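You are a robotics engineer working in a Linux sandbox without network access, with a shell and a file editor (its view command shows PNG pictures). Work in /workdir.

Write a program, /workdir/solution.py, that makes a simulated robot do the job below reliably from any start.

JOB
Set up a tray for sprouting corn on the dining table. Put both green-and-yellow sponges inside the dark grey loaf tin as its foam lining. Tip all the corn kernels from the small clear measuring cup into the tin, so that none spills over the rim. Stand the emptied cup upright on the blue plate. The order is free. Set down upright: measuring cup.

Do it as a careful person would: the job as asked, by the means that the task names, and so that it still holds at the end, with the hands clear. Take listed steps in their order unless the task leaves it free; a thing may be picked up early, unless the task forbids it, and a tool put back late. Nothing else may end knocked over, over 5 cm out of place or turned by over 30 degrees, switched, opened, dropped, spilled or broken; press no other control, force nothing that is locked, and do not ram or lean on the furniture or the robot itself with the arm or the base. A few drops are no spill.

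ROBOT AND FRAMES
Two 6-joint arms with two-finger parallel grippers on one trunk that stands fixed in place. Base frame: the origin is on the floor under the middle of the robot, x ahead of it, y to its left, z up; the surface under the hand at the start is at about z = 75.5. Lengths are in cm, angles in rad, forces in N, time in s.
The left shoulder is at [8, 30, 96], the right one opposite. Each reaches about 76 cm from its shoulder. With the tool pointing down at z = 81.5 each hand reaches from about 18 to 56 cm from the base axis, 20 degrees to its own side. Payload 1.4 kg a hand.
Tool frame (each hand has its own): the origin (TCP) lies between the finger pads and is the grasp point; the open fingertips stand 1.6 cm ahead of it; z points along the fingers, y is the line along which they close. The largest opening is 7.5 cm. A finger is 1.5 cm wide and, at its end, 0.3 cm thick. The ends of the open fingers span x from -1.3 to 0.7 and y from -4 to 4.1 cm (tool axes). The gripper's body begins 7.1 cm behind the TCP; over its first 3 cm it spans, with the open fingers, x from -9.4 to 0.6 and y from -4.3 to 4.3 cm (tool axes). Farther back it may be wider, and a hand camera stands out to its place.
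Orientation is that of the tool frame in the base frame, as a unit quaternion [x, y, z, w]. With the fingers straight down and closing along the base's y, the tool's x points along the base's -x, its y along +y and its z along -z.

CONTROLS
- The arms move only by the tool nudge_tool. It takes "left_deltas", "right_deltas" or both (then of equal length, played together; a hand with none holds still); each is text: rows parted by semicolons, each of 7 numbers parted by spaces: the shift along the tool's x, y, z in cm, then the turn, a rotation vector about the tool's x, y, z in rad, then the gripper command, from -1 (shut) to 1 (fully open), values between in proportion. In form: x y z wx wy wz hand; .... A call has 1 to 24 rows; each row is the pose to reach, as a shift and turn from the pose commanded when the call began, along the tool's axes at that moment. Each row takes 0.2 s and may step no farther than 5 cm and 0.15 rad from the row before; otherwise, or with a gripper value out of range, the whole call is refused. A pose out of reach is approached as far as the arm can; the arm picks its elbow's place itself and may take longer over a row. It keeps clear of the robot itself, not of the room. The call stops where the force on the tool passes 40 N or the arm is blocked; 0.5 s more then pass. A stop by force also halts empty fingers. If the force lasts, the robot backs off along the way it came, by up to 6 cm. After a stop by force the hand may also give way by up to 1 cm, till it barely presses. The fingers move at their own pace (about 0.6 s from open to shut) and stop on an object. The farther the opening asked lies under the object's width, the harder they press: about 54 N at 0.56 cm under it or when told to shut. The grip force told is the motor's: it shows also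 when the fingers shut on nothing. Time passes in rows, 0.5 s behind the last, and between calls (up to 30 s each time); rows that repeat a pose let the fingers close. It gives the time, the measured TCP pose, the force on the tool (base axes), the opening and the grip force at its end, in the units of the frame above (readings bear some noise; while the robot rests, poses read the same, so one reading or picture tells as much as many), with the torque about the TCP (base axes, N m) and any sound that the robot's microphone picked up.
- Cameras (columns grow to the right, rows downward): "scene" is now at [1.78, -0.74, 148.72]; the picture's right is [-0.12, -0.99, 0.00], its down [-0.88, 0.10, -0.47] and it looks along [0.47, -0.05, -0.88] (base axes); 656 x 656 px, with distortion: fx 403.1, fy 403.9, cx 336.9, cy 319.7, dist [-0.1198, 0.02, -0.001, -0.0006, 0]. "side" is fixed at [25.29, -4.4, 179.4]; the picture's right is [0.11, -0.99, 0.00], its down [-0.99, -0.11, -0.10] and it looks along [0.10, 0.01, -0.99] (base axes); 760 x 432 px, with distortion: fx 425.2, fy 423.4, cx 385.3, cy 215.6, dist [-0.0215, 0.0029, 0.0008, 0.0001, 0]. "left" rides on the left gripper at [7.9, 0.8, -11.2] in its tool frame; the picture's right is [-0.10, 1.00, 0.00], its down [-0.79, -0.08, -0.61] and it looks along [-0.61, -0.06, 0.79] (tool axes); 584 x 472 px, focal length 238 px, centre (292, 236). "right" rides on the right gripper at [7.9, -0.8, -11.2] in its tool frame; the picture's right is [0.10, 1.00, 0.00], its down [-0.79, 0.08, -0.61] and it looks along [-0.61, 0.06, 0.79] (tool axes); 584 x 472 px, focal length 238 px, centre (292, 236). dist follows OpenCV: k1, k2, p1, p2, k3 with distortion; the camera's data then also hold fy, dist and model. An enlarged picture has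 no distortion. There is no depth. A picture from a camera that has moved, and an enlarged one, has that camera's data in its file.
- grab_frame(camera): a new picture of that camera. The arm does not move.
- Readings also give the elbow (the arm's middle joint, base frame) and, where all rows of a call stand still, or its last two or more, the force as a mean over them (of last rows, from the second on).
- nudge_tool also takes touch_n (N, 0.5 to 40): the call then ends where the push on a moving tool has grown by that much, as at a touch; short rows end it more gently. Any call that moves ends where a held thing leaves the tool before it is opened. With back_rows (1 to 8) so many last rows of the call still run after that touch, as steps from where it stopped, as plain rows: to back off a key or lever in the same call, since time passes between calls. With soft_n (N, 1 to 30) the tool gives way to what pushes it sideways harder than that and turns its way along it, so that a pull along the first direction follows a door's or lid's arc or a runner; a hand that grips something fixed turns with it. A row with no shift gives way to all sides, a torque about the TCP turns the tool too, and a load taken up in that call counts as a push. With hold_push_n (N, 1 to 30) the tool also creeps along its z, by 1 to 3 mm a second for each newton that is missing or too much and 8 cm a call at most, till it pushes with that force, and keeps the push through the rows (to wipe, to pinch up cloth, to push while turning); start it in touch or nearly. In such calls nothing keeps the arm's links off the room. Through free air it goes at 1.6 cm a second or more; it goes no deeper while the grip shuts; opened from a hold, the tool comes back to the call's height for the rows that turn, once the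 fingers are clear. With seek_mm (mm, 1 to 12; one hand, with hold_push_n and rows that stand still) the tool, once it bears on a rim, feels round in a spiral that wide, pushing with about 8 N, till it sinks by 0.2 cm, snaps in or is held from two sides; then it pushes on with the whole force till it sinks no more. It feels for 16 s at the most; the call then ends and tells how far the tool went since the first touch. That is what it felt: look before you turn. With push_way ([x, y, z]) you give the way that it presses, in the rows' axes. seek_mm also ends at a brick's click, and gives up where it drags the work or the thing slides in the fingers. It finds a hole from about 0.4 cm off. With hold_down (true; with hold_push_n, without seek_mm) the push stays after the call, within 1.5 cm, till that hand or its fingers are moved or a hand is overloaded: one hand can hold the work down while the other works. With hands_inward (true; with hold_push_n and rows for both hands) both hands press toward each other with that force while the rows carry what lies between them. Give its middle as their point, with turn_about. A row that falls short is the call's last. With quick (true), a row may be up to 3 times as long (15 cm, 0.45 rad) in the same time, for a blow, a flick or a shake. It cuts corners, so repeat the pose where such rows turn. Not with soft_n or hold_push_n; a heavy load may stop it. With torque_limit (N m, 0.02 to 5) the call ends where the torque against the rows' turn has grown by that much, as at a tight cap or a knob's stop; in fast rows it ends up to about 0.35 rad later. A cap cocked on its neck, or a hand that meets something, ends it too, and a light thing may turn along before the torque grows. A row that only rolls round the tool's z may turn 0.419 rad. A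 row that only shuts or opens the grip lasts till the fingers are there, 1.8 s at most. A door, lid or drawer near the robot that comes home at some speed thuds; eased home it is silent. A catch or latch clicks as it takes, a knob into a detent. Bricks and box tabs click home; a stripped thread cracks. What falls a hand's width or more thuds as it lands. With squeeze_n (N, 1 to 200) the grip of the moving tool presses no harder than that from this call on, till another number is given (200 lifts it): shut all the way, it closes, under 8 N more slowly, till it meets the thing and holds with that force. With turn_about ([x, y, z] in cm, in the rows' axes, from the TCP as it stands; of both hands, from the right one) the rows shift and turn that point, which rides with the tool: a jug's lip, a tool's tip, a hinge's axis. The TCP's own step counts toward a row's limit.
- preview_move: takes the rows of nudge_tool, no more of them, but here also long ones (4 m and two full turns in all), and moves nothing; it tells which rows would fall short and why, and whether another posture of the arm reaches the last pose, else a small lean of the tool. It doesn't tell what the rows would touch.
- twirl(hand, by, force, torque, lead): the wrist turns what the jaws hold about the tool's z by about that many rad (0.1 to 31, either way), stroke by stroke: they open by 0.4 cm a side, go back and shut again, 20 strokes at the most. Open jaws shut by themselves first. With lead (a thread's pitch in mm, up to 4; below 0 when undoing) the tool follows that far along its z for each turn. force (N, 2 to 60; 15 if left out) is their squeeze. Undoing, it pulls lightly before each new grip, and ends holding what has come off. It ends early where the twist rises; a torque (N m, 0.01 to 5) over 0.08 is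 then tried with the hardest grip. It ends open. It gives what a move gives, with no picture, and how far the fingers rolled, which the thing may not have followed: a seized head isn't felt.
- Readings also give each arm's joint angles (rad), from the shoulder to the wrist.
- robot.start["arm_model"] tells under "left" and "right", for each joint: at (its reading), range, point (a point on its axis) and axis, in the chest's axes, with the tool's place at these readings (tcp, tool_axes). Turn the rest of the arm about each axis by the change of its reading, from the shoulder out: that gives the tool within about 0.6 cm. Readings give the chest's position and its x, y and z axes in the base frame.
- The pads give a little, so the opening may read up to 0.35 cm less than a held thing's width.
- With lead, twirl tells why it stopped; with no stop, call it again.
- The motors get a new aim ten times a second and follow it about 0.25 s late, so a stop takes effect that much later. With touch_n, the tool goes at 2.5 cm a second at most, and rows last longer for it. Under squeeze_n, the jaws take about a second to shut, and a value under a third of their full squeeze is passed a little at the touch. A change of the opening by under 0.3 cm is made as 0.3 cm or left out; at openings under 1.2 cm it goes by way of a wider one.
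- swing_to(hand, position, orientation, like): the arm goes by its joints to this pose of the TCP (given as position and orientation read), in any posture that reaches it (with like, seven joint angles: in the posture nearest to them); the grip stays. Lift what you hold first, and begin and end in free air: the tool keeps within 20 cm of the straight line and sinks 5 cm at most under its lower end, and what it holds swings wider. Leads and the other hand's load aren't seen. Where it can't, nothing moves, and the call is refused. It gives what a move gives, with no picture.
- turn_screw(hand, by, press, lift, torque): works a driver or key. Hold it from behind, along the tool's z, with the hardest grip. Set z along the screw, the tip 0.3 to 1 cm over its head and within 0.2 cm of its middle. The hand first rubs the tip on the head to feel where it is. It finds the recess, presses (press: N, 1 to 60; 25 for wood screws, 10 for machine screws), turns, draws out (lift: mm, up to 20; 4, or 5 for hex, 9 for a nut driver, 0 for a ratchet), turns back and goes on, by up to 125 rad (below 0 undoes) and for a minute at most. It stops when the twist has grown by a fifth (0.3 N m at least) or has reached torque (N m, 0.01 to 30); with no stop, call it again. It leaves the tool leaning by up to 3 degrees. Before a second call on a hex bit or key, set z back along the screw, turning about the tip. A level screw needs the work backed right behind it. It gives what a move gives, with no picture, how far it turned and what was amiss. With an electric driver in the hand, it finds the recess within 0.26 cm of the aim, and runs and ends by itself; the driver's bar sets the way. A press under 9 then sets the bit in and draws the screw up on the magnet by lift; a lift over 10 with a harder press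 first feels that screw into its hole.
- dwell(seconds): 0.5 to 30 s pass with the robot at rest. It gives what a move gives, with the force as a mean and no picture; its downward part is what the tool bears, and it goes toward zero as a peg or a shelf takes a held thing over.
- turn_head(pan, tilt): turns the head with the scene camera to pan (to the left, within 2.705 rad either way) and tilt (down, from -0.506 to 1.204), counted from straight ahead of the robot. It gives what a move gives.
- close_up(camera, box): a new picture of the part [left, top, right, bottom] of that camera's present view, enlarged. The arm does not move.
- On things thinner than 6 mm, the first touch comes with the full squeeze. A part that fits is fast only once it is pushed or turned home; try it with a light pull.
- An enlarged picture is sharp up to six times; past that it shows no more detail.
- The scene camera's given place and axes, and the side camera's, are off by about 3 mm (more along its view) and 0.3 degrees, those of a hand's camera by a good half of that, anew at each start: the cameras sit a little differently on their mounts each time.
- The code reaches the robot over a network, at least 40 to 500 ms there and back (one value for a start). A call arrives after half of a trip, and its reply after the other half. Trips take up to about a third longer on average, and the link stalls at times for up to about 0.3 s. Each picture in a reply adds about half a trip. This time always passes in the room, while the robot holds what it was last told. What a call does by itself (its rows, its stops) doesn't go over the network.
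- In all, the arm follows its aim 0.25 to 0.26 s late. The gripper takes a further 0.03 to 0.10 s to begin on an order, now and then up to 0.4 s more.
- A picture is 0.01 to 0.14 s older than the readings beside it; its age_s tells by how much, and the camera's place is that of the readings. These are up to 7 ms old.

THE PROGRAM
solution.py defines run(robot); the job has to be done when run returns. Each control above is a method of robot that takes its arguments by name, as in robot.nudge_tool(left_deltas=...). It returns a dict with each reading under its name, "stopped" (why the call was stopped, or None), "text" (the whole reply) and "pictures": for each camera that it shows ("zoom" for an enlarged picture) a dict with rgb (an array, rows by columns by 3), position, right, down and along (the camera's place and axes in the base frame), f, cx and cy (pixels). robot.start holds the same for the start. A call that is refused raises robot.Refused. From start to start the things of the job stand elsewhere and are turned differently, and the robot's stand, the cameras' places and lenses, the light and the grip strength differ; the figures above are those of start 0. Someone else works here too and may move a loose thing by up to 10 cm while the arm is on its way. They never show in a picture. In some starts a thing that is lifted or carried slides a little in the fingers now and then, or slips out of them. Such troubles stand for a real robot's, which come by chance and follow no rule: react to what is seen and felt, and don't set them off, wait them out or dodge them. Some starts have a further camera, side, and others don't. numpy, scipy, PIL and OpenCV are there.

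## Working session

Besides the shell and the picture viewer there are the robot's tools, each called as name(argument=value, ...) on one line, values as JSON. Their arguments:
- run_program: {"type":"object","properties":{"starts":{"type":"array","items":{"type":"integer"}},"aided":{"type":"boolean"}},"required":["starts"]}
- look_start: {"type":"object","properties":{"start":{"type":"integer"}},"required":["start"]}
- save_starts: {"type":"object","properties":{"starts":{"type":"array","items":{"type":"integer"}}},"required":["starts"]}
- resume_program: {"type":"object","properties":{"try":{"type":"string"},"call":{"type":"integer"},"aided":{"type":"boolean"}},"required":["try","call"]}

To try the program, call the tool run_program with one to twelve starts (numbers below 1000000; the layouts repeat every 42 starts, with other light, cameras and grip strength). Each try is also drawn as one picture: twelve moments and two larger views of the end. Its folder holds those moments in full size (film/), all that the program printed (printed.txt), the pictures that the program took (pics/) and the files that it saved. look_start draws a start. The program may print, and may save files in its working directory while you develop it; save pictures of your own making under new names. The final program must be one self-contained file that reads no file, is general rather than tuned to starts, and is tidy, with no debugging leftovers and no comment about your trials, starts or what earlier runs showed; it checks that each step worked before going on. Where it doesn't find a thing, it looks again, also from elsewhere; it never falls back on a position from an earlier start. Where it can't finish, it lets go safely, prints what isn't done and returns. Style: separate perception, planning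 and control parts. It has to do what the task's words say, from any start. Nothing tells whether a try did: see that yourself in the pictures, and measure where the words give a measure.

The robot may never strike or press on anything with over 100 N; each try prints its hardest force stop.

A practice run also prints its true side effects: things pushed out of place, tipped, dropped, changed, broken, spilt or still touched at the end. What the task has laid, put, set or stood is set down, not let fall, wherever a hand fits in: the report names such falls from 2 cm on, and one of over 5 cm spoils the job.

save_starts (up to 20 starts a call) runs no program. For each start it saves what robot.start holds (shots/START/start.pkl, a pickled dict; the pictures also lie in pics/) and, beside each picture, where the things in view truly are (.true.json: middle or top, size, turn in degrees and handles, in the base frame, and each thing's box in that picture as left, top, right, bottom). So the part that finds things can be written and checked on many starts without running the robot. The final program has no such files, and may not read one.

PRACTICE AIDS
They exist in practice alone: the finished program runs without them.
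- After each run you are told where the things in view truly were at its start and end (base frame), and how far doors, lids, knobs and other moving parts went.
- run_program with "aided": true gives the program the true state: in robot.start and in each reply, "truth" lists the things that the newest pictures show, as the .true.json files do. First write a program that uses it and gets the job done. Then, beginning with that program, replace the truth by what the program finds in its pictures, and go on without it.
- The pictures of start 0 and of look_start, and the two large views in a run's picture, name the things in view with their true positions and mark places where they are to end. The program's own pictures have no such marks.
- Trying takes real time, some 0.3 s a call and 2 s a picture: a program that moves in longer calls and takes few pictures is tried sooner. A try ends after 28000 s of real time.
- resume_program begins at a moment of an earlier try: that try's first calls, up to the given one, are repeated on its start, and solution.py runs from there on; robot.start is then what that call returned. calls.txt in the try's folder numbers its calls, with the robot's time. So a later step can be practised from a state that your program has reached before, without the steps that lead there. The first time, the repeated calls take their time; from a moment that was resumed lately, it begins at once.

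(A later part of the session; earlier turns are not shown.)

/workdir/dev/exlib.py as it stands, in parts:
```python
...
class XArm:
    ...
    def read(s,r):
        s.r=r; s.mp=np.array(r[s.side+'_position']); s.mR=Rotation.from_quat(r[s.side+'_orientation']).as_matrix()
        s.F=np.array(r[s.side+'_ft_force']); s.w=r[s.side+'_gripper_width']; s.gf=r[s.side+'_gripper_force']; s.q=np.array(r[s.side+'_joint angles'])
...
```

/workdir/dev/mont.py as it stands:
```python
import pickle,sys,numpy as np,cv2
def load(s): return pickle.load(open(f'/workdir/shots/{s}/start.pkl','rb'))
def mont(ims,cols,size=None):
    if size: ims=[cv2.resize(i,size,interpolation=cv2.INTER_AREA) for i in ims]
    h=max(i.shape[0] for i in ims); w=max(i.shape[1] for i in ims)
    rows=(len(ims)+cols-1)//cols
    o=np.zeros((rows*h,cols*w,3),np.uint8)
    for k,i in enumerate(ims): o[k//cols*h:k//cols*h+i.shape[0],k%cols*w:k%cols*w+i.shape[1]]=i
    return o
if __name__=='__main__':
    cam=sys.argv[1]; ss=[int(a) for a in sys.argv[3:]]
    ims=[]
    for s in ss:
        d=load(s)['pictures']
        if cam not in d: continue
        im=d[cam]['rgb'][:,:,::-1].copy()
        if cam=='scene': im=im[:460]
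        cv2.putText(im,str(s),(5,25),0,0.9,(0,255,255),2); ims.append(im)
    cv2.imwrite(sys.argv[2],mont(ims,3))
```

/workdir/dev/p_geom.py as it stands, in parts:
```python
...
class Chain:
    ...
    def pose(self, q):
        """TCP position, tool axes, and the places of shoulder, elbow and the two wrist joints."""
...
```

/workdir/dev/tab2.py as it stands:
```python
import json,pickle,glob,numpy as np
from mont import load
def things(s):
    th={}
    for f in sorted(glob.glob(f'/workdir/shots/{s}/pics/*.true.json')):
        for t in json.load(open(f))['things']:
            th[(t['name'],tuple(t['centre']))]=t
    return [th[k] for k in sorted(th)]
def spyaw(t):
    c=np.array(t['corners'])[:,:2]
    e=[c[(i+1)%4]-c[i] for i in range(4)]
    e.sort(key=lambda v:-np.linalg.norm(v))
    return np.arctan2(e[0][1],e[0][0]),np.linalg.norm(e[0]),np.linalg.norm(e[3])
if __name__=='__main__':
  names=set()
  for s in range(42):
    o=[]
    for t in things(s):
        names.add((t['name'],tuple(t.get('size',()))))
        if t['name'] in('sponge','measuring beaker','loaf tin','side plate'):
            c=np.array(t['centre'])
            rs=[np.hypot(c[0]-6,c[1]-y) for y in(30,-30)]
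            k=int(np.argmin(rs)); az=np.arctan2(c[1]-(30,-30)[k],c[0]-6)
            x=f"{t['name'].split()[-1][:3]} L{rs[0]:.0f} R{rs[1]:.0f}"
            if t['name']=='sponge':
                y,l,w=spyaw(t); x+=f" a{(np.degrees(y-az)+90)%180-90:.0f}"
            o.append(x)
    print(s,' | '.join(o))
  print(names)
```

```bash
cd /workdir/dev; cat > s0_head.py <<'E'
"""Line the loaf tin with both sponges, tip the corn into it and stand the cup on the plate.

Parts: geometry (things, arm, clearances), perception (pictures to poses),
planning (poses to hand paths), control (hand paths to robot calls) and the job itself.
Lengths are in cm, angles in rad, all in the base frame unless a name says otherwise.
"""
import itertools
from dataclasses import dataclass, field, replace

import cv2
import numpy as np
from scipy import ndimage, optimize
from scipy.spatial.transform import Rotation

E
cat > s1_geom.py <<'E'
# ======================================================================================
# Geometry
# ======================================================================================

TABLE = 75.5
SPONGE = np.array([4.75, 3.25, 1.6])      # half sizes
TIN_RIM = np.array([12.55, 6.55])         # half sizes: outside of the rim, mouth, floor
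TIN_MOUTH = np.array([11.8, 5.8])
TIN_BED = np.array([10.7, 4.8])
TIN_HEIGHT, TIN_FLOOR = 7.0, 0.7
CUP_HEIGHT, CUP_MOUTH, CUP_FOOT = 7.5, 2.6, 2.0
PLATE_RADIUS, PLATE_HEIGHT, PLATE_WELL, PLATE_FLOOR = 9.5, 2.2, 5.0, 0.8
BOARD = (np.array([4.0, 0.0, 87.8]), np.array([11.5, 41.5, 1.7]))   # the robot's shoulder board
OPENING = 7.5
FINGERTIP = np.array([-0.2, 0.0, 1.6])    # in the tool frame, jaws shut

X, Y, Z = 0, 1, 2
UP = np.array([0.0, 0.0, 1.0])
deg = np.radians


def unit(v):
    v = np.asarray(v, float)
    return v / np.maximum(np.linalg.norm(v, axis=-1, keepdims=True), 1e-9)


def wrap(angle, period=2 * np.pi):
    return (angle + period / 2) % period - period / 2


def heading(angle):
    angle = np.asarray(angle, float)
    return np.stack([np.cos(angle), np.sin(angle), np.zeros_like(angle)], -1)


def rot(axis, angle):
    """Rotation matrices about the X, Y or Z axis."""
    angle = np.asarray(angle, float)
    i, j = (axis + 1) % 3, (axis + 2) % 3
    m = np.zeros(angle.shape + (3, 3))
    m[..., axis, axis] = 1.0
    m[..., i, i] = m[..., j, j] = np.cos(angle)
    m[..., j, i] = np.sin(angle)
    m[..., i, j] = -np.sin(angle)
    return m


def apply(matrix, vector):
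    return np.einsum("...ij,...j->...i", matrix, vector)


def inverse(matrix):
    return np.swapaxes(matrix, -1, -2)


def tool_axes(azimuth, pitch, lean=0.0):
    """Tool orientation: down, pitched toward `azimuth` (camera trailing), leant about that way."""
    return rot(Z, azimuth) @ rot(X, lean) @ rot(Y, np.pi - np.asarray(pitch, float))


def grid(*values):
    """All combinations of the given values, as one flat array for each."""
    return [a.ravel() for a in np.meshgrid(*values, indexing="ij")]


def box_distance(local, half):
    d = np.abs(local) - half
    return np.linalg.norm(np.maximum(d, 0), axis=-1) + np.minimum(d.max(-1), 0)


@dataclass
class Pose:
    """A frame, or a stack of frames: origin and axes (as columns)."""
    at: np.ndarray
    axes: np.ndarray = field(default_factory=lambda: np.eye(3))

    @staticmethod
    def flat(x, y, z, yaw=0.0):
        return Pose(np.stack(np.broadcast_arrays(x, y, z), -1).astype(float), rot(Z, yaw))

    @staticmethod
    def stack(poses, axis=0):
        return Pose(np.stack([p.at for p in poses], axis), np.stack([p.axes for p in poses], axis))

    @property
    def yaw(self):
        return np.arctan2(self.axes[..., 1, 0], self.axes[..., 0, 0])

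    def __getitem__(self, index):
        return Pose(self.at[index], self.axes[index])

    def __len__(self):
        return len(self.at)

    def __matmul__(self, other):
        return Pose(self.at + apply(self.axes, other.at), self.axes @ other.axes)

    def inv(self):
        return Pose(-apply(inverse(self.axes), self.at), inverse(self.axes))

    def moved(self, shift):
        at = self.at + shift
        return Pose(at, np.broadcast_to(self.axes, at.shape + (3,)))

    def outer(self, points):
        """Points (M, 3) of this frame in the outer frame: (..., M, 3)."""
        return self.at[..., None, :] + points @ inverse(self.axes)

    def inner(self, points):
        return (points - self.at) @ self.axes


def hand_hull(opening):
    """Spheres (x, y, z, radius) in the tool frame that cover fingers, gripper and camera."""
    outline = ([(0.45, z) for z in (1.45, 0.5, -0.5, -1.5, -2.5, -3.5, -4.6, -5.8)]
               + [(-0.9, 1.45), (-2.4, 0.1), (-3.9, -1.3), (-5.4, -2.5), (-7.3, -3.7), (-9.2, -5.9)]
               + [(x, -4.6) for x in (-1.0, -2.6, -4.2, -5.9, -7.6, -9.2)])
    hull = [(x, side * (opening / 2 + 0.15 + 0.37 * min(1.45 - z, 6.1)), z, 0.15)
            for x, z in outline for side in (-1, 1)]
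    hull += [(x, y, -7.0, 1.0) for x in (-0.4, -8.4) for y in (-3.4, -1.7, 0.0, 1.7, 3.4)]
    hull += [(-4.4, y, -7.0, 1.0) for y in (-3.4, 3.4)]
    hull += [(-4.4, 0.0, z, 3.1) for z in (-9.0, -12.5, -16.5)]
    hull += [(x, 0.0, -11.1, 0.9) for x in (0.0, 1.6, 3.2, 4.8, 6.4)] + [(8.1, 0.0, -11.2, 1.9)]
    hull = np.array(hull)
    hull[:, 3] += 0.03 * np.maximum(np.linalg.norm(hull[:, :3], axis=1) - 5.0, 0.0)
    return hull


def sponge_hull():
    x, y, z = grid([-1, 0, 1], [-1, 1], [-1, 1])
    return np.c_[np.stack([x, y, z], -1) * (SPONGE - 0.6), np.full(len(x), 0.6)]


def cup_hull():
    """Spheres in the cup's frame, whose origin is the middle of its foot."""
    angle, height = grid(np.arange(8) * np.pi / 4, [0.3, 2.6, 4.9, CUP_HEIGHT - 0.3])
    radius = CUP_FOOT + (CUP_MOUTH - CUP_FOOT) * height / CUP_HEIGHT - 0.3
    return np.c_[heading(angle) * radius[:, None] + height[:, None] * UP, np.full(len(angle), 0.4)]


def carried(hull, held):
    """The hull of a held thing in the tool frame."""
    return np.c_[held.outer(hull[:, :3]), hull[:, 3]]


class Chain:
    """Closed-form kinematics of one arm: base yaw, three pitch joints, wrist yaw and roll."""
    OFFSET, UPPER, FORE, WRIST = 2.0, 26.4, (-6.0, 24.5), 7.4
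    TCP = np.array([4.4, 0.0, 16.63])

    def __init__(self, side, model, chest):
        self.sign = -1.0 if side == "left" else 1.0
        self.root = np.array([model["point"][0][0], model["point"][0][1], 0.0]) + chest
        self.limits = np.array(model["range"], float)

    def joints(self, tool):
        """Joint angles (elbow up) and the room left: rad to a limit, or a fifth of the cm to full stretch."""
        w = tool.at - tool.axes @ self.TCP - self.root
        yaw = np.arctan2(w[..., 1], w[..., 0])
        local = rot(Z, -yaw) @ tool.axes
        pitch = np.arctan2(local[..., 0, 2], local[..., 2, 2]) % (2 * np.pi)
        swing = -np.arcsin(np.clip(local[..., 1, 2], -1, 1))
        roll = np.arctan2(local[..., 1, 0], local[..., 1, 1])
        r = np.hypot(w[..., 0], w[..., 1]) - self.OFFSET - self.WRIST * np.sin(pitch)
        z = w[..., 2] - self.WRIST * np.cos(pitch)
        fore, crook = np.hypot(*self.FORE), np.arctan2(*self.FORE)
        span = np.hypot(r, z)
        bend = np.arccos(np.clip((span ** 2 - self.UPPER ** 2 - fore ** 2) / (2 * self.UPPER * fore), -1, 1))
        shoulder = np.arctan2(r, z) - np.arctan2(fore * np.sin(bend), self.UPPER + fore * np.cos(bend))
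        elbow = bend - crook
        q = np.stack([self.sign * yaw, shoulder, 0 * yaw, elbow, wrap(pitch - shoulder - elbow),
                      np.pi / 2 + self.sign * swing, self.sign * roll], -1)
        room = np.delete(np.minimum(q - self.limits[:, 0], self.limits[:, 1] - q), 2, -1).min(-1)
        room = np.minimum(room, 1.3 - np.abs(swing))
        return q, np.minimum(room, (self.UPPER + fore - span) / 5.0)

    def _links(self, q):
        base = rot(Z, self.sign * q[..., 0])
        pitches = np.cumsum(q[..., [1, 3, 4]], -1)
        upper, fore, wrist = (base @ rot(Y, pitches[..., k]) for k in range(3))
        elbow = self.root + base @ [self.OFFSET, 0, 0] + upper @ [0, 0, self.UPPER]
        return elbow, Pose(elbow + fore @ [self.FORE[0], 0, self.FORE[1]], wrist)

    def tool(self, q):
        q = np.asarray(q, float)
        _, wrist = self._links(q)
        axes = wrist.axes @ rot(X, self.sign * (q[..., 5] - np.pi / 2)) @ rot(Z, self.sign * q[..., 6])
        return Pose(wrist.at + wrist.axes @ [0, 0, self.WRIST] + axes @ self.TCP, axes)

    def arm_hull(self, q):
        """Centres and radii of spheres on the forearm, the wrist and its motor."""
        elbow, wrist = self._links(q)
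        motor = wrist.outer(np.array([[0, 0, 0], [-3.5, 0, self.WRIST], [-7.0, 0, self.WRIST]]))
        fore = np.stack([wrist.at + share * (elbow - wrist.at) for share in (0.3, 0.6)], -2)
        return np.concatenate([motor, fore], -2), np.array([4.8, 3.6, 3.8, 4.0, 4.0])


class Field:
    """Values on a regular grid in the base frame, read at the nearest cell."""

    def __init__(self, values, corner, cell=1.0):
        self.values, self.corner, self.cell = values, np.asarray(corner, float), cell

    def __call__(self, points):
        index = np.rint((points[..., :self.values.ndim] - self.corner) / self.cell).astype(int)
        return self.values[tuple(np.moveaxis(np.clip(index, 0, np.array(self.values.shape) - 1), -1, 0))]


@dataclass
class World:
    """What is on the table. Tin, plate and cup have their origin on the table, a sponge in its middle."""
    tin: Pose = None
    plate: Pose = None
    cup: Pose = None
    sponges: tuple = ()
    clutter: Field = None     # distance to everything else that stands on the table
    top: Field = None         # distance inward from the table's edge

    def without(self, sponge):
        return replace(self, sponges=tuple(s for s in self.sponges if s is not sponge))

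    def in_tin(self, sponge):
        middle = self.tin.inner(sponge.at)
        return bool((np.abs(middle[:2]) < TIN_MOUTH).all())

    def tin_distance(self, points):
        local = self.tin.inner(points)
        height = local[..., 2]
        share = np.clip(height / TIN_HEIGHT, 0, 1)[..., None]
        out = box_distance(local[..., :2], TIN_BED + (TIN_MOUTH - TIN_BED) * share - 0.8) - 0.8
        wall = box_distance(np.stack([out - 0.38, height], -1), [0.38, TIN_HEIGHT])
        return np.where(out < 0, np.minimum(wall, height - TIN_FLOOR), wall)

    def plate_distance(self, points):
        radius = np.linalg.norm(points[..., :2] - self.plate.at[:2], axis=-1)
        top = np.interp(radius, [PLATE_WELL, PLATE_WELL + 1.5, PLATE_RADIUS], [PLATE_FLOOR, 1.7, PLATE_HEIGHT])
        return box_distance(np.stack([radius, points[..., 2] - TABLE - top + 9], -1), [PLATE_RADIUS, 9])

    def things_distance(self, points):
        """Signed distance of points to the things on the table."""
        found = [np.full(points.shape[:-1], 50.0)]
        if self.tin is not None:
            found.append(self.tin_distance(points))
        if self.plate is not None:
            found.append(self.plate_distance(points))
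        if self.cup is not None:
            local = self.cup.inner(points)
            radial = np.stack([np.hypot(local[..., 0], local[..., 1]), local[..., 2] - CUP_HEIGHT / 2], -1)
            found.append(box_distance(radial, [CUP_MOUTH + 0.4, CUP_HEIGHT / 2 + 0.4]))
        found += [box_distance(s.inner(points), SPONGE) for s in self.sponges]
        if self.clutter is not None:
            found.append(self.clutter(points))
        return np.minimum.reduce(found)

    def gap(self, centres, radii):
        """Least clearance of each set of spheres (..., M, 3) from table, things and board."""
        gaps = centres[..., 2] - radii - TABLE
        low = gaps < 17.0
        points = centres[low]
        distance = np.minimum(self.things_distance(points), box_distance(points - BOARD[0], BOARD[1]) - 1.0)
        gaps[low] = np.minimum(gaps[low], distance - np.broadcast_to(radii, gaps.shape)[low])
        return gaps.min(-1)


E
cat > s3_plan.py <<'E'
# ======================================================================================
# Planning
# ======================================================================================

LEAST_ROOM = 0.04
GRIP_PITCHES = deg([-30, -15, 0, 10, 20, 25, 30, 35, 40, 45, 50])
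GRIP_OFFSETS = np.array([-3.0, -2.0, 0.0, 2.0])   # of the TCP along a sponge
GRIP_DEPTH = 2.0                                  # of the fingertips under a sponge's top
HOVER = 6.5
RELEASE_OPENING = 7.0
CUP_GRIP = np.array([0.5, 0.0, 5.3])              # the TCP in the cup's frame
POUR_TILTS = deg(np.arange(0, 131, 10))
CARRY_HEIGHT = TABLE + TIN_HEIGHT + 3.0           # of a carried cup's foot


def shortfall(value, wanted):
    return np.clip(1.0 - value / wanted, 0.0, None) ** 2


class Planner:
    """Finds hand poses and paths for one arm. Costs run from 0 (easy) up; inf is impossible."""

    def __init__(self, chain):
        self.chain = chain

    def measure(self, world, tools, hull):
        """Joint room and clearance of a stack of tool poses."""
        q, room = self.chain.joints(tools)
        links, radii = self.chain.arm_hull(q)
        centres = np.concatenate([tools.outer(hull[:, :3]), links], -2)
        return room, world.gap(centres, np.r_[hull[:, 3], radii])

    def rate(self, world, paths, hull, least=0.3, wanted=1.2, least_room=LEAST_ROOM):
        """Cost of each of N short paths, given as tool poses (N, K)."""
        room = self.chain.joints(paths)[1].min(-1)
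        cost = np.full(len(room), np.inf)
        good = np.flatnonzero(room > least_room)
        if len(good):
            gap = self.measure(world, paths[good], hull)[1].min(-1)
            cost[good] = np.where(gap > least, 2.0 * shortfall(room[good], 0.3) + 4.0 * shortfall(gap, wanted), np.inf)
        return cost

    def entry(self, tools, rise=HOVER):
        """The way down to each tool pose, as poses (N, K) from the bottom up."""
        return Pose.stack([tools.moved(h * UP) for h in (0.0, 1.5, 3.5, rise)], 1)

    # ---- sponges ----

    @staticmethod
    def sponge_grips(sponges, flip, pitch, offset, lean):
        """Tool poses that take flat sponges across their width."""
        azimuth = sponges.yaw + flip
        axes = tool_axes(azimuth, pitch, lean)
        tips = np.array([(x, y, 1.6) for x in (-1.0, 0.6) for y in (-3.9, 3.9)])
        drop = -(tips @ inverse(axes))[..., 2].min(-1)
        rise = SPONGE[2] - GRIP_DEPTH - 2.0 * np.abs(lean) + drop
        return Pose(sponges.at + heading(azimuth) * offset[..., None] + rise[..., None] * UP, axes)

    def holds(self):
        """A sponge's pose in the tool frame for each grip pitch and offset."""
        pitch, offset = grid(GRIP_PITCHES, GRIP_OFFSETS)
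        return self.sponge_grips(Pose(np.zeros(3)), 0 * pitch, pitch, offset, 0 * pitch).inv()

    def best_grip(self, world, sponge, hold_costs):
        """The best grip on a sponge, given what each hold will cost afterwards: cost and tool pose."""
        pitches, offsets = grid(GRIP_PITCHES, GRIP_OFFSETS)
        hold, flip, lean = grid(np.flatnonzero(np.isfinite(hold_costs)), [0.0, np.pi], deg([0, -5, 5, -10, 10]))
        if not len(hold):
            return np.inf, None
        tools = self.sponge_grips(sponge, flip, pitches[hold], offsets[hold], lean)
        cost = self.rate(world.without(sponge), self.entry(tools), hand_hull(OPENING), least=0.5)
        cost += hold_costs[hold] + (lean / deg(7)) ** 2 + (offsets[hold] / 4) ** 2 + 0.3 * pitches[hold] ** 2
        best = cost.argmin()
        return cost[best], tools[best]

    def set_downs(self, world, spot, holds):
        """For each hold, the best way to lay the sponge at a spot (a pose on its floor): costs, tool poses."""
        hold, flip, tilt, lean = grid(np.arange(len(holds)), [0.0, np.pi], deg([0, -8, 8, -16]), deg([0, -6, 6]))
        axes = rot(Z, spot.yaw + flip) @ rot(X, lean) @ rot(Y, -tilt)
        height = np.abs(axes[:, 2, :]) @ SPONGE
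        resting = Pose(spot.at + height[:, None] * UP, axes) @ holds[hold].inv()
        base = 1.2 * (height - SPONGE[2]) + (lean / deg(10)) ** 2
        costs, tools = np.full(len(holds), np.inf), [None] * len(holds)
        for fall in (0.0, 0.7, 1.4, 2.4):
            prior = base + 1.2 * fall + 2.0 * np.maximum(fall + height - SPONGE[2] - 1.5, 0)
            tried = np.flatnonzero(prior < costs[hold])
            poses = resting[tried].moved(fall * UP)
            cost = prior[tried] + self.rate(world, self.entry(poses, HOVER - fall), hand_hull(RELEASE_OPENING), 0.1, 1.0)
            for k in np.flatnonzero(np.isfinite(cost)):
                if cost[k] < costs[hold[tried[k]]]:
                    costs[hold[tried[k]]], tools[hold[tried[k]]] = cost[k], poses[k]
        return costs, tools

    def grip_trouble(self, world, sponges, hold_costs):
        """How far each of N sponge poses is from an easy grip; smooth also where none is possible."""
        pitches, offsets = grid(GRIP_PITCHES, GRIP_OFFSETS)
        usable = np.flatnonzero(np.isfinite(hold_costs) & (offsets <= 0))
        usable = usable[np.argsort(hold_costs[usable] - 0.5 * pitches[usable])][:10]
        n, hold, flip, lean = grid(np.arange(len(sponges)), usable, [0.0, np.pi], deg([0, -5, 5]))
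        tools = self.sponge_grips(sponges[n], flip, pitches[hold], offsets[hold], lean)
        room = np.minimum(self.chain.joints(tools)[1], self.chain.joints(tools.moved(HOVER * UP))[1])
        cost = 5.0 * np.maximum(0.4 - room, 0) + hold_costs[hold] - hold_costs[usable].min() + (lean / deg(7)) ** 2
        cost = cost.reshape(len(sponges), -1)
        few = np.argsort(cost, 1)[:, :8] + cost.shape[1] * np.arange(len(sponges))[:, None]
        gap = self.measure(world, tools[few], hand_hull(OPENING))[1]
        return (cost.ravel()[few] + 2.5 * np.maximum(1.1 - gap, 0)).min(1)

    @staticmethod
    def slides(sponge):
        """Ways to slide a sponge with one fingertip: its poses on the way and the fingertip's places on it.

        Pressed on the top, it follows without turning, and stays flat while enough of it lies ahead of
        the finger. Pushed low on a side, it turns about a fixed centre.
        """
        shares = np.linspace(0, 1, 5)
        x, y = grid(np.linspace(-3.4, 3.4, 5), np.linspace(-2.1, 2.1, 7))
        on_top = np.stack([x, y, np.full(len(x), SPONGE[2])], -1)
        for way in np.arange(24) * np.pi / 12:
            ahead = on_top + 4.4 * heading(way)
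            steady = on_top[(np.abs(ahead[:, :2]) < SPONGE[:2]).all(1)]
            for length in (4.0, 7.0, 10.0, 13.0):
                yield "drag", sponge @ Pose(shares[:, None] * length * heading(way), rot(Z, 0 * shares)), steady, None
        for axis, side, end, slant in itertools.product((0, 1), (-1, 1), (-1, 1), deg([-25, 0, 25])):
            contact, normal = np.array([0.0, 0.0, -0.2]), np.zeros(3)
            contact[axis], contact[1 - axis], normal[axis] = side * SPONGE[axis], end * (SPONGE[1 - axis] - 1.4), -side
            force = rot(Z, slant) @ normal
            curvature = np.cross(contact, force)[2] / 4.2 ** 2
            if abs(curvature) < 0.05:
                continue
            pivot = np.cross(UP, force) / curvature
            for angle in deg([20, 35, 50, 65]):
                turned = rot(Z, shares * angle * np.sign(curvature))
                if angle / abs(curvature) < 8.0:
                    yield "push", sponge @ Pose(pivot - turned @ pivot, turned), contact[None], normal

    def finger_path(self, world, sponge_path, contacts, normal):
        """The best tool path for a slide: cost and poses, from beside or above the sponge to the end."""
        bearing = np.arctan2(*(sponge_path.at[0] - self.chain.root)[1::-1])
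        k, swing, pitch, roll = grid(np.arange(len(contacts)), deg([-20, -5, 5, 20]), deg([20, 35, 45, 55, 62]),
                                     deg([0, -60, 60, -85, 85, -105, 105]))
        axes = tool_axes(bearing + swing, pitch) @ rot(Z, roll)
        tips = np.swapaxes(sponge_path.outer(contacts), 0, 1)[k]
        first = tips[:, :1] + (1.5 * UP if normal is None else -2.0 * sponge_path.axes[0] @ normal)
        tips = np.concatenate([first + 4.5 * UP, first, tips], 1)
        paths = Pose(tips - (axes @ FINGERTIP)[:, None], np.repeat(axes[:, None], tips.shape[1], 1))
        cost = self.rate(world, paths, hand_hull(0.0), least=0.6, wanted=1.5, least_room=0.02)
        cost += 0.5 * pitch ** 2
        good = np.flatnonzero(np.isfinite(cost))
        if normal is None:
            way = unit(sponge_path.inv().axes[0] @ (sponge_path.at[-1] - sponge_path.at[0]))
            ahead = (SPONGE[:2] - np.abs(contacts[:, :2] + 4.4 * way[:2])).min(1)
            inside = (SPONGE[:2] - np.abs(contacts[:, :2])).min(1)
            cost += (1.5 * shortfall(ahead, 1.2) + 3.0 * shortfall(inside, 2.2))[k]
        if len(good):
            hull = hand_hull(0.0)
            spheres = paths[good].outer(hull[:, :3])
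            states = sponge_path[[0, 0, 0, 1, 2, 3, 4]]
            gaps = box_distance((spheres - states.at[:, None]) @ states.axes, SPONGE) - hull[:, 3]
            body = hull[:, 2] < -1.0
            clear = np.minimum(gaps[:, :2].min((1, 2)), gaps[:, 2:, body].min((1, 2)))
            cost[good] += np.where(clear > 0.3, 3.0 * shortfall(clear, 1.0), np.inf)
        best = cost.argmin()
        return cost[best], paths[best]

    def best_slide(self, world, sponge, hold_costs):
        """The slide that brings a sponge nearest to an easy grip: kind, tool path, expected sponge pose."""
        others, hull = world.without(sponge), sponge_hull()
        options = []
        for kind, path, contacts, normal in self.slides(sponge):
            gaps = (others.things_distance(path.outer(hull[:, :3])) - hull[:, 3]).min(1)
            inward = world.top(path.at)
            if len(contacts) and gaps[1:].min() > min(0.8, gaps[0] - 0.1) and inward[1:].min() > min(6.0, inward[0]):
                length = np.linalg.norm(path.at[-1] - path.at[0])
                extra = 0.06 * length + 2.0 * shortfall(gaps[-1], 2.5) + (0.5 if kind == "push" else 0.0)
                options.append((kind, path, contacts, normal, extra))
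        ends = Pose.stack([path[-1] for _, path, *_ in options] + [sponge])
        trouble = self.grip_trouble(others, ends, hold_costs)
        priors = trouble[:-1] + np.array([option[-1] for option in options])
        best, least = None, np.inf
        for k in np.argsort(priors):
            if priors[k] >= least or trouble[k] > trouble[-1] - 0.5:
                continue
            kind, path, contacts, normal, _ = options[k]
            cost, tools = self.finger_path(others, path, contacts, normal)
            if priors[k] + cost < least:
                best, least = (kind, tools, path[-1]), priors[k] + cost
        return best


def tin_spots(world, inside):
    """Where a further sponge can lie flat in the tin: (cost, pose on the floor), lengthwise or across."""
    free = [(-TIN_BED[0], TIN_BED[0])]
    for sponge in inside:
        along = world.tin.inner(sponge.outer(sponge_hull()[:, :3]))[:, 0]
        low, high = along.min() - 0.6, along.max() + 0.6
        free = [part for a, b in free for part in ((a, min(b, low)), (max(a, high), b))]
    spots = []
    for a, b in free:
        for half, yaw, cost, needed, margins in ((SPONGE[0], 0.0, 0.0, 0.3, [0.6]), (SPONGE[1], np.pi / 2, 2.5, 1.4, [1.6, 3.0])):
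            slack = b - a - 2 * half
            if slack < needed:
                continue
            margins = [min(m, slack / 2) for m in (margins + [slack / 2, 2.0] if inside else margins)]
            for along in sorted({round(u, 1) for m in margins for u in (a + half + m, b - half - m)}):
                tight = min(along - half - a, b - along - half) if inside else 1.0
                spots.append((cost + 1.5 * shortfall(tight, 1.3), world.tin @ Pose.flat(along, 0.0, TIN_FLOOR, yaw)))
    return spots


E
cat > offline.py <<'E'
import sys,time,pickle
src=''.join(open(f'/workdir/dev/{n}.py').read() for n in ('s0_head','s1_geom','s3_plan'))
exec(compile(src,'all','exec'))
from mont import load
from tab2 import things,spyaw
np.set_printoptions(precision=2,suppress=True,linewidth=200)
def truth_world(th):
    w=World(); sp=[]; cyl=[]
    for t in th:
        c=t['centre']; n=t['name']
        if n=='loaf tin': w.tin=Pose.flat(c[0],c[1],TABLE,deg(t['yaw']))
        elif n=='side plate': w.plate=Pose.flat(c[0],c[1],TABLE)
        elif n=='measuring beaker': w.cup=Pose.flat(c[0],c[1],t['foot_top_z'][0])
        elif n=='sponge': sp.append(Pose.flat(c[0],c[1],c[2],spyaw(t)[0]))
        elif n=='serving turntable': cyl.append((c[0],c[1],13.2,78.3)); tt=np.array(c)
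        else:
            cyl.append((c[0],c[1],t['size'][0]/2,t['foot_top_z'][1]))
            if n=='salt shaker': ty=deg(t['yaw'])
    w.sponges=tuple(sp)
    # room frame from the turntable: table edges
    ty={0:deg(-135),1:deg(-90),2:deg(-180)}[0 if -35<tt[1]<0 else 1 if tt[1]>0 else 2]
    fr=Pose.flat(tt[0],tt[1],TABLE,ty+np.pi/2)
    g=fr@Pose.flat(-12,40,0); cyl.append((g.at[0],g.at[1],3.3,84.5))
    corner=np.array([0,-90,TABLE]); P=np.stack(np.meshgrid(np.arange(120),np.arange(200),np.arange(20),indexing='ij'),-1)+corner
    d=np.min([box_distance(np.stack([np.hypot(P[...,0]-x,P[...,1]-y),P[...,2]-z+20],-1),[r,20]) for x,y,r,z in cyl],0)
    w.clutter=Field(d,corner)
    L=fr.inner(P[:,:,0].astype(float)); w.top=Field(np.minimum(L[...,0]+44,L[...,1]+35),corner[:2])
    return w
def planners():
    m=load(0)['arm_model']; return {s:Planner(Chain(s,m[s],np.array([0,0,96.]))) for s in('left','right')}
def describe(pl,t):
    q,room=pl.chain.joints(t); return f"at{t.at} tilt{np.degrees(np.arccos(-t.axes[2,2])):.0f} room{room:.2f}"
E
cat > t10.py <<'E'
from offline import *
PL=planners()
for s in [0,3,6,17,18,26,40,33,2,4,5]:
    w=truth_world(things(s)); t0=time.time(); o=[]
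    for side,pl in PL.items():
        for c,spot in tin_spots(w,[]):
            cs,ts=pl.set_downs(w,spot,pl.holds())
            if np.isfinite(cs).any():
                k=cs.argmin(); p,of=grid(GRIP_PITCHES,GRIP_OFFSETS); u=w.tin.inner(spot.at)[0]*np.sign(w.tin.axes[:,0]@[1,.5,0])
                o.append(f"{side[0]}{'X' if c>2 else 'L'}{u:+.0f}:{cs[k]:.1f}(p{np.degrees(p[k]):.0f},o{of[k]:.0f},z{ts[k].at[2]:.1f})")
    print(s,'%.1fs'%(time.time()-t0),' '.join(o))
E
python3 t10.py
```

```text
0 0.4s lX+6:1.2(p40,o0,z79.3) lX+4:0.0(p50,o2,z78.9) lX-4:0.0(p40,o0,z79.0) lX-6:1.2(p40,o0,z79.3) rL+5:2.4(p50,o-3,z80.9) rL-5:1.5(p30,o-3,z81.1) rX-4:0.0(p35,o0,z79.1) rX-6:1.2(p30,o-3,z80.1)
3 0.3s lX+6:7.8(p50,o-2,z81.6) lX+4:6.0(p50,o0,z80.5) lX-4:3.4(p45,o0,z80.3) lX-6:4.4(p50,o-2,z80.3) rL+5:4.8(p40,o0,z81.0) rL-5:1.6(p35,o-3,z81.1) rX-4:0.6(p45,o0,z79.0) rX-6:2.2(p45,o-3,z80.7)
6 0.3s lX+6:0.9(p30,o-2,z79.4) lX+4:0.0(p35,o0,z79.1) lX-4:0.0(p25,o-2,z79.1) lX-6:0.8(p25,o-2,z79.4) rL+5:4.8(p40,o0,z81.0) rL-5:1.6(p35,o-3,z81.1) rX-4:2.1(p45,o2,z79.3) rX-6:4.2(p50,o-3,z81.2)
17 0.3s lX-6:1.9(p35,o0,z80.0) lX-4:0.8(p45,o0,z79.7) lX+4:0.4(p45,o0,z79.0) lX+6:1.9(p40,o0,z80.0) rL-5:1.7(p40,o-3,z81.0) rL+5:5.0(p40,o0,z81.0) rX-6:1.7(p50,o-3,z80.9) rX-4:0.2(p40,o0,z79.0)
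18 0.1s lX+6:7.7(p50,o-2,z81.6) lX+4:5.8(p50,o0,z80.5) lX-4:1.1(p50,o2,z79.8) lX-6:3.0(p45,o0,z79.9) rL-5:2.3(p50,o-3,z80.9) rX-6:10.6(p50,o0,z82.2)
26 0.2s lX+6:2.3(p50,o0,z79.9) lX+4:0.8(p50,o2,z79.8) lX-4:0.0(p40,o0,z79.0) lX-6:1.2(p40,o0,z79.3) rL+5:7.7(p50,o0,z80.9) rL-5:2.0(p45,o-3,z81.0)
40 0.4s lX+6:2.8(p45,o0,z79.9) lX+4:0.9(p50,o2,z79.8) lX-4:1.6(p40,o0,z80.3) lX-6:2.3(p40,o0,z80.0) rL+5:3.4(p45,o-3,z80.7) rL-5:1.6(p35,o-3,z81.1) rX-4:0.0(p40,o0,z79.0) rX-6:1.6(p30,o-3,z80.1)
33 0.4s lX+6:1.2(p40,o0,z79.3) lX+4:0.0(p40,o0,z79.0) lX-4:0.0(p40,o0,z79.0) lX-6:1.0(p35,o0,z79.4) rL+5:2.3(p50,o-3,z80.9) rL-5:1.5(p25,o-3,z81.1) rX-4:0.0(p25,o-2,z79.1) rX-6:1.1(p35,o2,z79.4)
2 0.6s lL+5:1.5(p20,o-3,z81.1) lL-5:1.5(p20,o-3,z81.1) lX+6:0.8(p10,o-3,z79.4) lX+4:0.0(p10,o-3,z79.1) lX-4:0.0(p10,o-3,z79.1) lX-6:0.8(p10,o-3,z79.4)
4 0.6s lL+5:1.5(p20,o-3,z81.1) lL-5:1.5(p20,o-3,z81.1) lX+6:0.8(p10,o-3,z79.4) lX+4:0.0(p10,o-3,z79.1) lX-4:0.0(p10,o-3,z79.1) lX-6:0.8(p10,o-3,z79.4)
5 0.5s rL+5:1.7(p40,o-3,z81.0) rL-5:1.5(p20,o-3,z81.1) rX-4:0.0(p10,o-3,z79.1) rX-6:0.9(p20,o0,z79.4)
```

```bash
cd /workdir/dev; cat > t11.py <<'E'
from offline import *
def proj(cam,P):
    d=np.asarray(P,float)-cam['position']
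    z=d@cam['along']; x=d@cam['right']/z; y=d@cam['down']/z
    if 'dist' in cam:
        k1,k2,p1,p2,k3=cam['dist']; r=x*x+y*y; s=1+r*(k1+r*(k2+r*k3)); x,y=x*s,y*s
    return np.stack([cam['cx']+cam['f']*x,cam['cy']+cam.get('fy',cam['f'])*y],-1)
def col(cam,P):
    u=proj(cam,P).round().astype(int); im=cam['rgb']
    if not(3<u[0]<im.shape[1]-3 and 3<u[1]<im.shape[0]-3): return np.zeros(3,int)
    return np.median(im[u[1]-1:u[1]+2,u[0]-1:u[0]+2].reshape(-1,3),0).astype(int)
for s in range(0,42,2):
    w=truth_world(things(s)); P=load(s)['pictures']; cam=P['scene']
    sp=min(w.sponges,key=lambda p:p.at[0]); v=sp.inner(cam['position']); k=int(np.argmax(np.abs(v[:2]))); side=np.zeros(3); side[k]=np.sign(v[k])*SPONGE[k]; side[2]=-.3
    tt=[t for t in things(s) if 'turntable' in t['name']][0]['centre']
    print(s,'green',col(cam,sp.at+1.6*UP),'yel',col(cam,sp.outer(side[None])[0]),'blue',col(cam,w.plate.at),'board',col(cam,[10,0,89]),'tt',col(cam,np.array(tt)+[5,0,.6]),'table',col(cam,(w.plate.at+w.cup.at)/2+[4,-4,0]),'tin',col(cam,w.tin.at),'L',P['left']['rgb'][440,305],'R',P['right']['rgb'][440,280])
E
python3 t11.py
```

```text
0 green [ 57 101  64] yel [109  94  49] blue [ 73  94 153] board [103 104 103] tt [220 177 107] table [83 49 31] tin [85 85 81] L [57 52 47] R [40 36 31]
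2 green [34 60 32] yel [67 65 31] blue [ 64  85 141] board [106 104  99] tt [210 165  97] table [81 50 33] tin [43 41 35] L [47 43 37] R [69 66 61]
4 green [ 68 124  78] yel [73 48 33] blue [ 84 111 183] board [134 134 132] tt [245 203 125] table [107  66  44] tin [53 51 44] L [69 65 56] R [78 72 66]
6 green [ 63 108  70] yel [64 41 23] blue [ 82 105 169] board [115 116 115] tt [229 186 114] table [91 53 37] tin [94 92 90] L [56 49 43] R [56 53 49]
8 green [55 96 58] yel [95 79 37] blue [ 69  88 139] board [97 97 91] tt [210 167  95] table [71 43 26] tin [82 80 74] L [59 53 46] R [41 35 30]
10 green [54 97 58] yel [111  97  48] blue [ 70  91 147] board [ 99 101  96] tt [203 164  94] table [78 46 29] tin [86 85 79] L [61 55 48] R [41 37 32]
12 green [ 58 103  65] yel [60 90 51] blue [ 68  89 149] board [ 99 101 101] tt [197 158  94] table [78 48 30] tin [82 83 82] L [66 60 57] R [42 39 35]
14 green [48 83 51] yel [87 71 35] blue [ 63  81 137] board [96 95 93] tt [198 157  96] table [78 46 31] tin [35 34 34] L [68 60 52] R [64 58 51]
16 green [ 57 101  62] yel [68 50 22] blue [ 76  99 159] board [115 117 112] tt [215 173 103] table [90 56 38] tin [44 42 36] L [46 43 38] R [70 64 53]
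18 green [ 56 100  60] yel [94 77 36] blue [ 70  89 141] board [100  99  95] tt [193 152  90] table [78 45 28] tin [78 75 71] L [69 63 58] R [45 43 37]
20 green [52 84 48] yel [108  85  37] blue [ 87 108 172] board [134 128 120] tt [255 201 117] table [108  61  39] tin [55 48 41] L [51 48 41] R [61 58 52]
22 green [35 59 33] yel [59 42 13] blue [ 62  81 138] board [104 100  96] tt [207 157  92] table [84 49 31] tin [40 35 31] L [43 38 31] R [76 74 69]
24 green [70 90 51] yel [104  67  31] blue [ 84  84 124] board [120  94  82] tt [40 25 11] table [86 36 17] tin [101  77  65] L [53 53 52] R [34 32 30]
26 green [49 87 51] yel [98 84 41] blue [ 73  89 137] board [93 92 87] tt [195 151  87] table [76 42 25] tin [75 72 67] L [59 58 54] R [46 43 40]
28 green [ 60 104  66] yel [124 104  51] blue [ 72  93 154] board [106 105 103] tt [221 175 106] table [78 47 30] tin [90 87 83] L [72 70 67] R [29 27 24]
30 green [39 68 39] yel [95 79 38] blue [ 69  92 156] board [104 104 102] tt [210 168 101] table [83 51 35] tin [49 45 41] L [48 43 38] R [68 72 72]
32 green [58 97 60] yel [97 79 36] blue [ 69  89 153] board [111 107 103] tt [224 172 101] table [90 53 33] tin [49 45 38] L [47 42 35] R [71 68 64]
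34 green [56 96 61] yel [98 86 40] blue [ 63  84 145] board [101 102  99] tt [201 178 135] table [69 37 21] tin [81 80 77] L [50 49 47] R [43 44 41]
36 green [ 60 102  65] yel [121 103  52] blue [ 76  95 156] board [106 106 104] tt [220 192 135] table [76 41 23] tin [86 83 79] L [61 55 50] R [44 41 37]
38 green [ 68 109  65] yel [111  87  43] blue [ 83 101 151] board [116 111 101] tt [230 178 101] table [85 47 28] tin [94 88 79] L [64 61 56] R [45 41 35]
40 green [59 96 57] yel [110  87  40] blue [ 66  83 131] board [101  95  89] tt [207 155  87] table [77 44 27] tin [83 78 70] L [69 66 59] R [43 40 37]
```

```bash
cd /workdir/dev; cat > s2_see.py <<'E'
# ======================================================================================
# Perception
# ======================================================================================

def rounded_outline(half, radius, count=4):
    """Corner arcs of a rounded rectangle in the plane z = 0, anticlockwise."""
    points = []
    for k, (sx, sy) in enumerate(((1, 1), (-1, 1), (-1, -1), (1, -1))):
        centre = np.array([sx * (half[0] - radius), sy * (half[1] - radius), 0.0])
        points.append(centre + radius * heading((k + np.linspace(0, 1, count)) * np.pi / 2))
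    return np.concatenate(points)


def prism(outline, low, high):
    return np.concatenate([outline + low * UP, outline + high * UP])


def outline_distance(pixels, corners):
    """Signed distance (px, negative inside) of pixels from the convex hull of `corners`."""
    hull = corners[cv2.convexHull(corners.astype(np.float32), returnPoints=False)[:, 0]]
    edges = np.roll(hull, -1, 0) - hull
    normals = unit(np.stack([edges[:, 1], -edges[:, 0]], -1))
    return (pixels @ normals.T - (hull * normals).sum(1)).max(1)


def nudged(pose, change):
    """A pose shifted by change[:3] and turned about its origin by change[3:], both in base axes."""
    return Pose(pose.at + change[:3], cv2.Rodrigues(np.asarray(change[3:], float))[0] @ pose.axes)


def fit_pose(residuals, pose, spread, scale=1.0):
    """Refine a pose by robust least squares; `spread` says how far each of its six values may be off."""
    spread = np.asarray(spread, float)
    free = np.flatnonzero(spread)

    def expand(values):
        change = np.zeros(6)
        change[free] = values * spread[free]
        return nudged(pose, change)

    def errors(values):
        r = residuals(expand(values)) / scale
        return np.r_[np.sign(r) * np.sqrt(np.log1p(r * r)), values]

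    return expand(optimize.least_squares(errors, np.zeros(len(free)), max_nfev=25, xtol=1e-4).x)


class View:
    """A picture without lens distortion and colour cast, with its camera's place."""

    def __init__(self, picture, gains=None, tool=None, opening=OPENING):
        self.frame = Pose(np.asarray(picture["position"], float),
                          np.stack([picture["right"], picture["down"], picture["along"]], 1).astype(float))
        self.focal = np.array([picture["f"], picture.get("fy") or picture["f"]], float)
        self.centre = np.array([picture["cx"], picture["cy"]], float) - 0.5
        rgb = np.asarray(picture["rgb"], np.uint8)
        if picture.get("dist") is not None:
            lens = np.array([[self.focal[0], 0, self.centre[0]], [0, self.focal[1], self.centre[1]], [0, 0, 1]])
            rgb = cv2.undistort(rgb, lens, np.asarray(picture["dist"], float))
        self.rgb = cv2.GaussianBlur(rgb.astype(np.float32), (0, 0), 0.8) + 2.0
        self.shape = rgb.shape[:2]
        self.hidden = np.zeros(self.shape, bool) if tool is None else self._gripper_mask(tool, opening)
        self.gains = self._white_balance(tool) if gains is None else gains
        self.rgb *= self.gains

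    def _white_balance(self, tool):
        """Gains that make the robot's own grey parts grey: the gripper's rail, or the shoulder board."""
        if tool is None:
            x, y = grid(np.arange(4.0, 14.0), np.arange(-18.0, 19.0, 2.0))
            points = np.stack([x, y, np.full(len(x), 89.3)], -1)
        else:
            y, z = grid(np.arange(-2.0, 2.1, 0.25), np.arange(-8.4, -6.7, 0.2))
            points = tool.outer(np.stack([np.full(len(y), 0.5), y, z], -1))
        colours = self.sample(self.rgb, points[self.sees(points)])
        if len(colours) < 5:
            return np.ones(3, np.float32)
        tint = np.median(colours / colours.mean(-1, keepdims=True), 0)
        return (1.0 / tint).astype(np.float32)

    def _gripper_mask(self, tool, opening):
        """Pixels of a hand camera that the hand itself covers."""
        parts = [np.stack(grid([-9.4, 0.7], [-4.8, 4.8], [-8.6, -5.4]), -1),
                 np.stack(grid([-4.4, -1.4], [-3.0, 3.0], [-12.0, -8.0]), -1)]
        for side in (-1, 1):
            tip = np.stack(grid([-1.0, 0.7], side * (opening / 2 + np.array([0.0, 0.3])), [1.8]), -1)
            root = np.stack(grid([-9.4, 0.7], side * (opening / 2 + np.array([0.2, 2.8])), [-7.0, -4.5]), -1)
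            parts.append(np.concatenate([tip, root]))
        mask = np.logical_or.reduce([self.silhouette(tool.outer(part)) for part in parts])
        return ndimage.binary_dilation(mask, iterations=5)

    def project(self, points):
        local = self.frame.inner(points)
        return local[..., :2] / np.maximum(local[..., 2:], 0.5) * self.focal + self.centre

    def sees(self, points, border=0.0):
        pixels = self.project(points)
        inside = (pixels >= border) & (pixels <= np.array(self.shape[::-1]) - 1 - border)
        return inside.all(-1) & (self.frame.inner(points)[..., 2] > 1.0)

    def sample(self, image, points):
        pixels = self.project(points).astype(np.float32)
        flat = pixels.reshape(-1, 2)
        if not len(flat):
            return np.zeros(pixels.shape[:-1] + image.shape[2:], np.float32)
        padded = np.resize(flat, (-(-len(flat) // 512), 512, 2))
        values = cv2.remap(image.astype(np.float32, copy=False), padded[..., 0], padded[..., 1], cv2.INTER_LINEAR,
                           borderMode=cv2.BORDER_REPLICATE)
        return values.reshape((-1,) + image.shape[2:])[:len(flat)].reshape(pixels.shape[:-1] + image.shape[2:])

    def on_level(self, pixels, z):
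        """Where the pixels' rays meet the level plane at height z."""
        rays = np.concatenate([(pixels - self.centre) / self.focal, np.ones(pixels.shape[:-1] + (1,))], -1)
        rays = rays @ self.frame.axes.T
        return self.frame.at + rays * ((z - self.frame.at[2]) / np.minimum(rays[..., 2:], -1e-3))

    def silhouette(self, points):
        mask = np.zeros(self.shape, np.uint8)
        hull = cv2.convexHull(np.clip(self.project(points) * 8, -1e5, 1e5).astype(np.int32))
        return cv2.fillConvexPoly(mask, hull, 1, shift=3).astype(bool)

    def pixel_size(self, point):
        return self.frame.inner(point)[2] / self.focal[0]

    def border_of(self, mask):
        """Pixels on a mask's border, less those where the hand or the picture's edge cuts it."""
        blocked = self.hidden.copy()
        blocked[:2], blocked[-2:], blocked[:, :2], blocked[:, -2:] = True, True, True, True
        rows, columns = np.nonzero(mask & ~ndimage.binary_erosion(mask) & ~blocked)
        pixels = np.stack([columns, rows], -1).astype(float)
        return pixels[::len(pixels) // 400 + 1]

    @property
    def green(self):
        r, g, b = np.moveaxis(self.rgb, -1, 0)
        return (g > 1.16 * r) & (g > 1.16 * b) & (g > 18)

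    @property
    def yellow(self):
        r, g, b = np.moveaxis(self.rgb, -1, 0)
        return (g > 0.78 * r) & (g <= 1.16 * r) & (b < 0.68 * g) & (g > 35)


SPONGE_OUTLINE = rounded_outline(SPONGE, 0.7)
SPONGE_PAD = prism(SPONGE_OUTLINE, SPONGE[2] - 0.4, SPONGE[2])
SPONGE_BODY = prism(SPONGE_OUTLINE, -SPONGE[2], SPONGE[2])


def overlap(view, mask, model):
    """Intersection over union of two masks, where the hand hides nothing."""
    return (mask & model & ~view.hidden).sum() / max(((mask | model) & ~view.hidden).sum(), 1)


def blobs(mask, least):
    labels, count = ndimage.label(ndimage.binary_opening(mask))
    sizes = np.bincount(labels.ravel(), minlength=count + 1)
    return [ndimage.binary_fill_holes(labels == k) for k in np.argsort(-sizes) if k and sizes[k] >= least]


def fit_pad(view, blob, guess, spread):
    """Fit a sponge to the blob of its green pad: pose, and how well they agree (0 to 1)."""
    border = view.border_of(blob)
    if len(border) < 20:
        return guess, 0.0
    size, pose = view.pixel_size(guess.at), guess
    for scale, wide in ((1.0, np.array([5, 5, 0, 0, 0, 1.0]) * (np.array(spread) > 0)), (max(0.06, size), spread)):
        pose = fit_pose(lambda p: (outline_distance(border, view.project(p.outer(SPONGE_PAD))) + 0.5) * size,
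                        pose, wide, scale)
    return pose, overlap(view, blob, view.silhouette(pose.outer(SPONGE_PAD)))


def sponge_near(view, expected, within=4.0):
    """A flat sponge as a hand camera sees it near its expected pose, or None."""
    area = 4 * SPONGE[0] * SPONGE[1] / view.pixel_size(expected.at) ** 2
    region = view.silhouette(expected.outer(SPONGE_PAD * (1 + within / SPONGE[1], 1 + within / SPONGE[1], 1)))
    for blob in blobs(view.green, 0.1 * area):
        if (blob & region).sum() > 0.5 * blob.sum():
            pose, agreement = fit_pad(view, blob, expected, [5, 5, 0.5, 0.04, 0.04, 1.0])
            if agreement > 0.8:
                return pose
    return None


E
sed -i "s/('s0_head','s1_geom','s3_plan')/('s0_head','s1_geom','s2_see','s3_plan')/" offline.py
cat >> offline.py <<'E'
from mont import mont
def tool_of(r,side): return Pose(np.array(r[side+'_position']),Rotation.from_quat(r[side+'_orientation']).as_matrix())
def canvas(v): return np.clip(v.rgb[:,:,::-1],0,255).astype(np.uint8).copy()
def hull_draw(im,v,P,col=(0,255,255)):
    h=cv2.convexHull(np.clip(v.project(P)*16,-1e6,1e6).astype(np.int32)); cv2.polylines(im,[h],True,col,1,cv2.LINE_AA,4)
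def mask_draw(im,m,col): im[m&~ndimage.binary_erosion(m)]=col
E
cat > t12.py <<'E'
from offline import *
ims=[]
for s in range(42):
    d=load(s); w=truth_world(things(s))
    for side in('left','right'):
        v=View(d['pictures'][side],tool=tool_of(d,side))
        for sp in w.sponges:
            if not v.sees(sp.at,20) or np.linalg.norm(sp.at-v.frame.at)>38: continue
            t0=time.time(); p=sponge_near(v,sp)
            im=canvas(v); mask_draw(im,v.hidden,(255,0,0)); mask_draw(im,v.yellow,(0,0,255))
            if p is not None: hull_draw(im,v,p.outer(SPONGE_PAD)); hull_draw(im,v,p.outer(SPONGE_BODY))
            print(s,side,v.gains,None if p is None else (p.at-sp.at,np.degrees(Rotation.from_matrix(p.axes@sp.axes.T).as_rotvec())),'%.2f'%(time.time()-t0))
            ims.append(im)
cv2.imwrite('/tmp/a.png',mont(ims[:18:2],3))
E
python3 t12.py
```

```text
0 left [0.93 0.99 1.1 ] (array([ 0.6 , -0.39, -0.76]), array([-0.94,  0.44,  0.78])) 0.03
1 left [0.94 0.99 1.08] (array([-0.27, -0.9 ,  0.17]), array([-1.8 , -3.45, -2.7 ])) 0.03
2 left [0.89 0.99 1.15] (array([ 0.25, -0.65, -0.77]), array([-3.17, -1.24,  1.28])) 0.03
3 right [0.91 0.99 1.11] (array([0.7 , 0.89, 0.88]), array([ 3.05, -0.04, -1.94])) 0.03
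6 left [0.86 1.01 1.2 ] (array([ 0.31, -0.51, -0.75]), array([0.03, 2.08, 0.32])) 0.03
9 left [0.9  1.   1.13] (array([-0.01,  0.01, -0.49]), array([-0.87, -0.93,  0.41])) 0.03
10 left [0.89 0.99 1.15] (array([ 0.41, -0.38, -1.15]), array([ 1.13,  0.59, -0.19])) 0.03
12 left [0.92 1.01 1.09] (array([ 1.02, -0.35, -0.75]), array([ 0.06, -3.54,  2.36])) 0.02
18 left [0.9  1.   1.12] (array([ 0.76, -0.73,  0.28]), array([-1.74, -1.6 ,  1.71])) 0.02
19 left [0.94 0.98 1.09] (array([ 0.13,  0.24, -0.44]), array([ 0.34, -1.93,  0.2 ])) 0.03
22 left [0.9  1.   1.14] (array([-0.72, -0.27, -0.1 ]), array([-0.46, -1.17,  4.17])) 0.03
23 left [0.92 1.   1.09] (array([ 0.49, -0.19, -0.95]), array([-0.46, -2.22, -0.25])) 0.03
26 left [0.94 0.98 1.1 ] (array([ 0.12, -0.51,  0.02]), array([-1.78,  0.98,  0.51])) 0.02
28 left [0.94 1.   1.06] (array([ 1.04, -0.89,  0.95]), array([-3.64, -5.51, -0.41])) 0.03
29 left [0.91 0.97 1.15] (array([-0.15,  0.1 , -0.26]), array([ 1.23, -0.7 , -2.35])) 0.03
30 left [0.92 1.   1.1 ] (array([-0.22,  0.57,  0.09]), array([ 0.59,  1.52, -0.51])) 0.03
32 left [0.88 0.99 1.17] (array([-0.58,  0.28, -0.01]), array([ 0.34,  2.87, -2.36])) 0.03
33 left [0.91 0.99 1.12] (array([-1.13, -0.49, -1.28]), array([ 0.98,  2.33, -1.73])) 0.03
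34 right [0.98 0.99 1.03] (array([ 0.41, -0.07,  0.07]), array([ 0.79, -1.44, -0.19])) 0.03
38 left [0.93 0.99 1.1 ] (array([0.27, 0.39, 0.07]), array([ 0.55, -1.13,  1.59])) 0.03
39 left [0.94 0.98 1.09] (array([-0.89,  0.13, -0.09]), array([ 0.71,  2.37, -1.68])) 0.03
41 left [0.92 1.   1.1 ] (array([-0.06,  0.12, -0.42]), array([ 0.8 ,  0.09, -1.96])) 0.03
```

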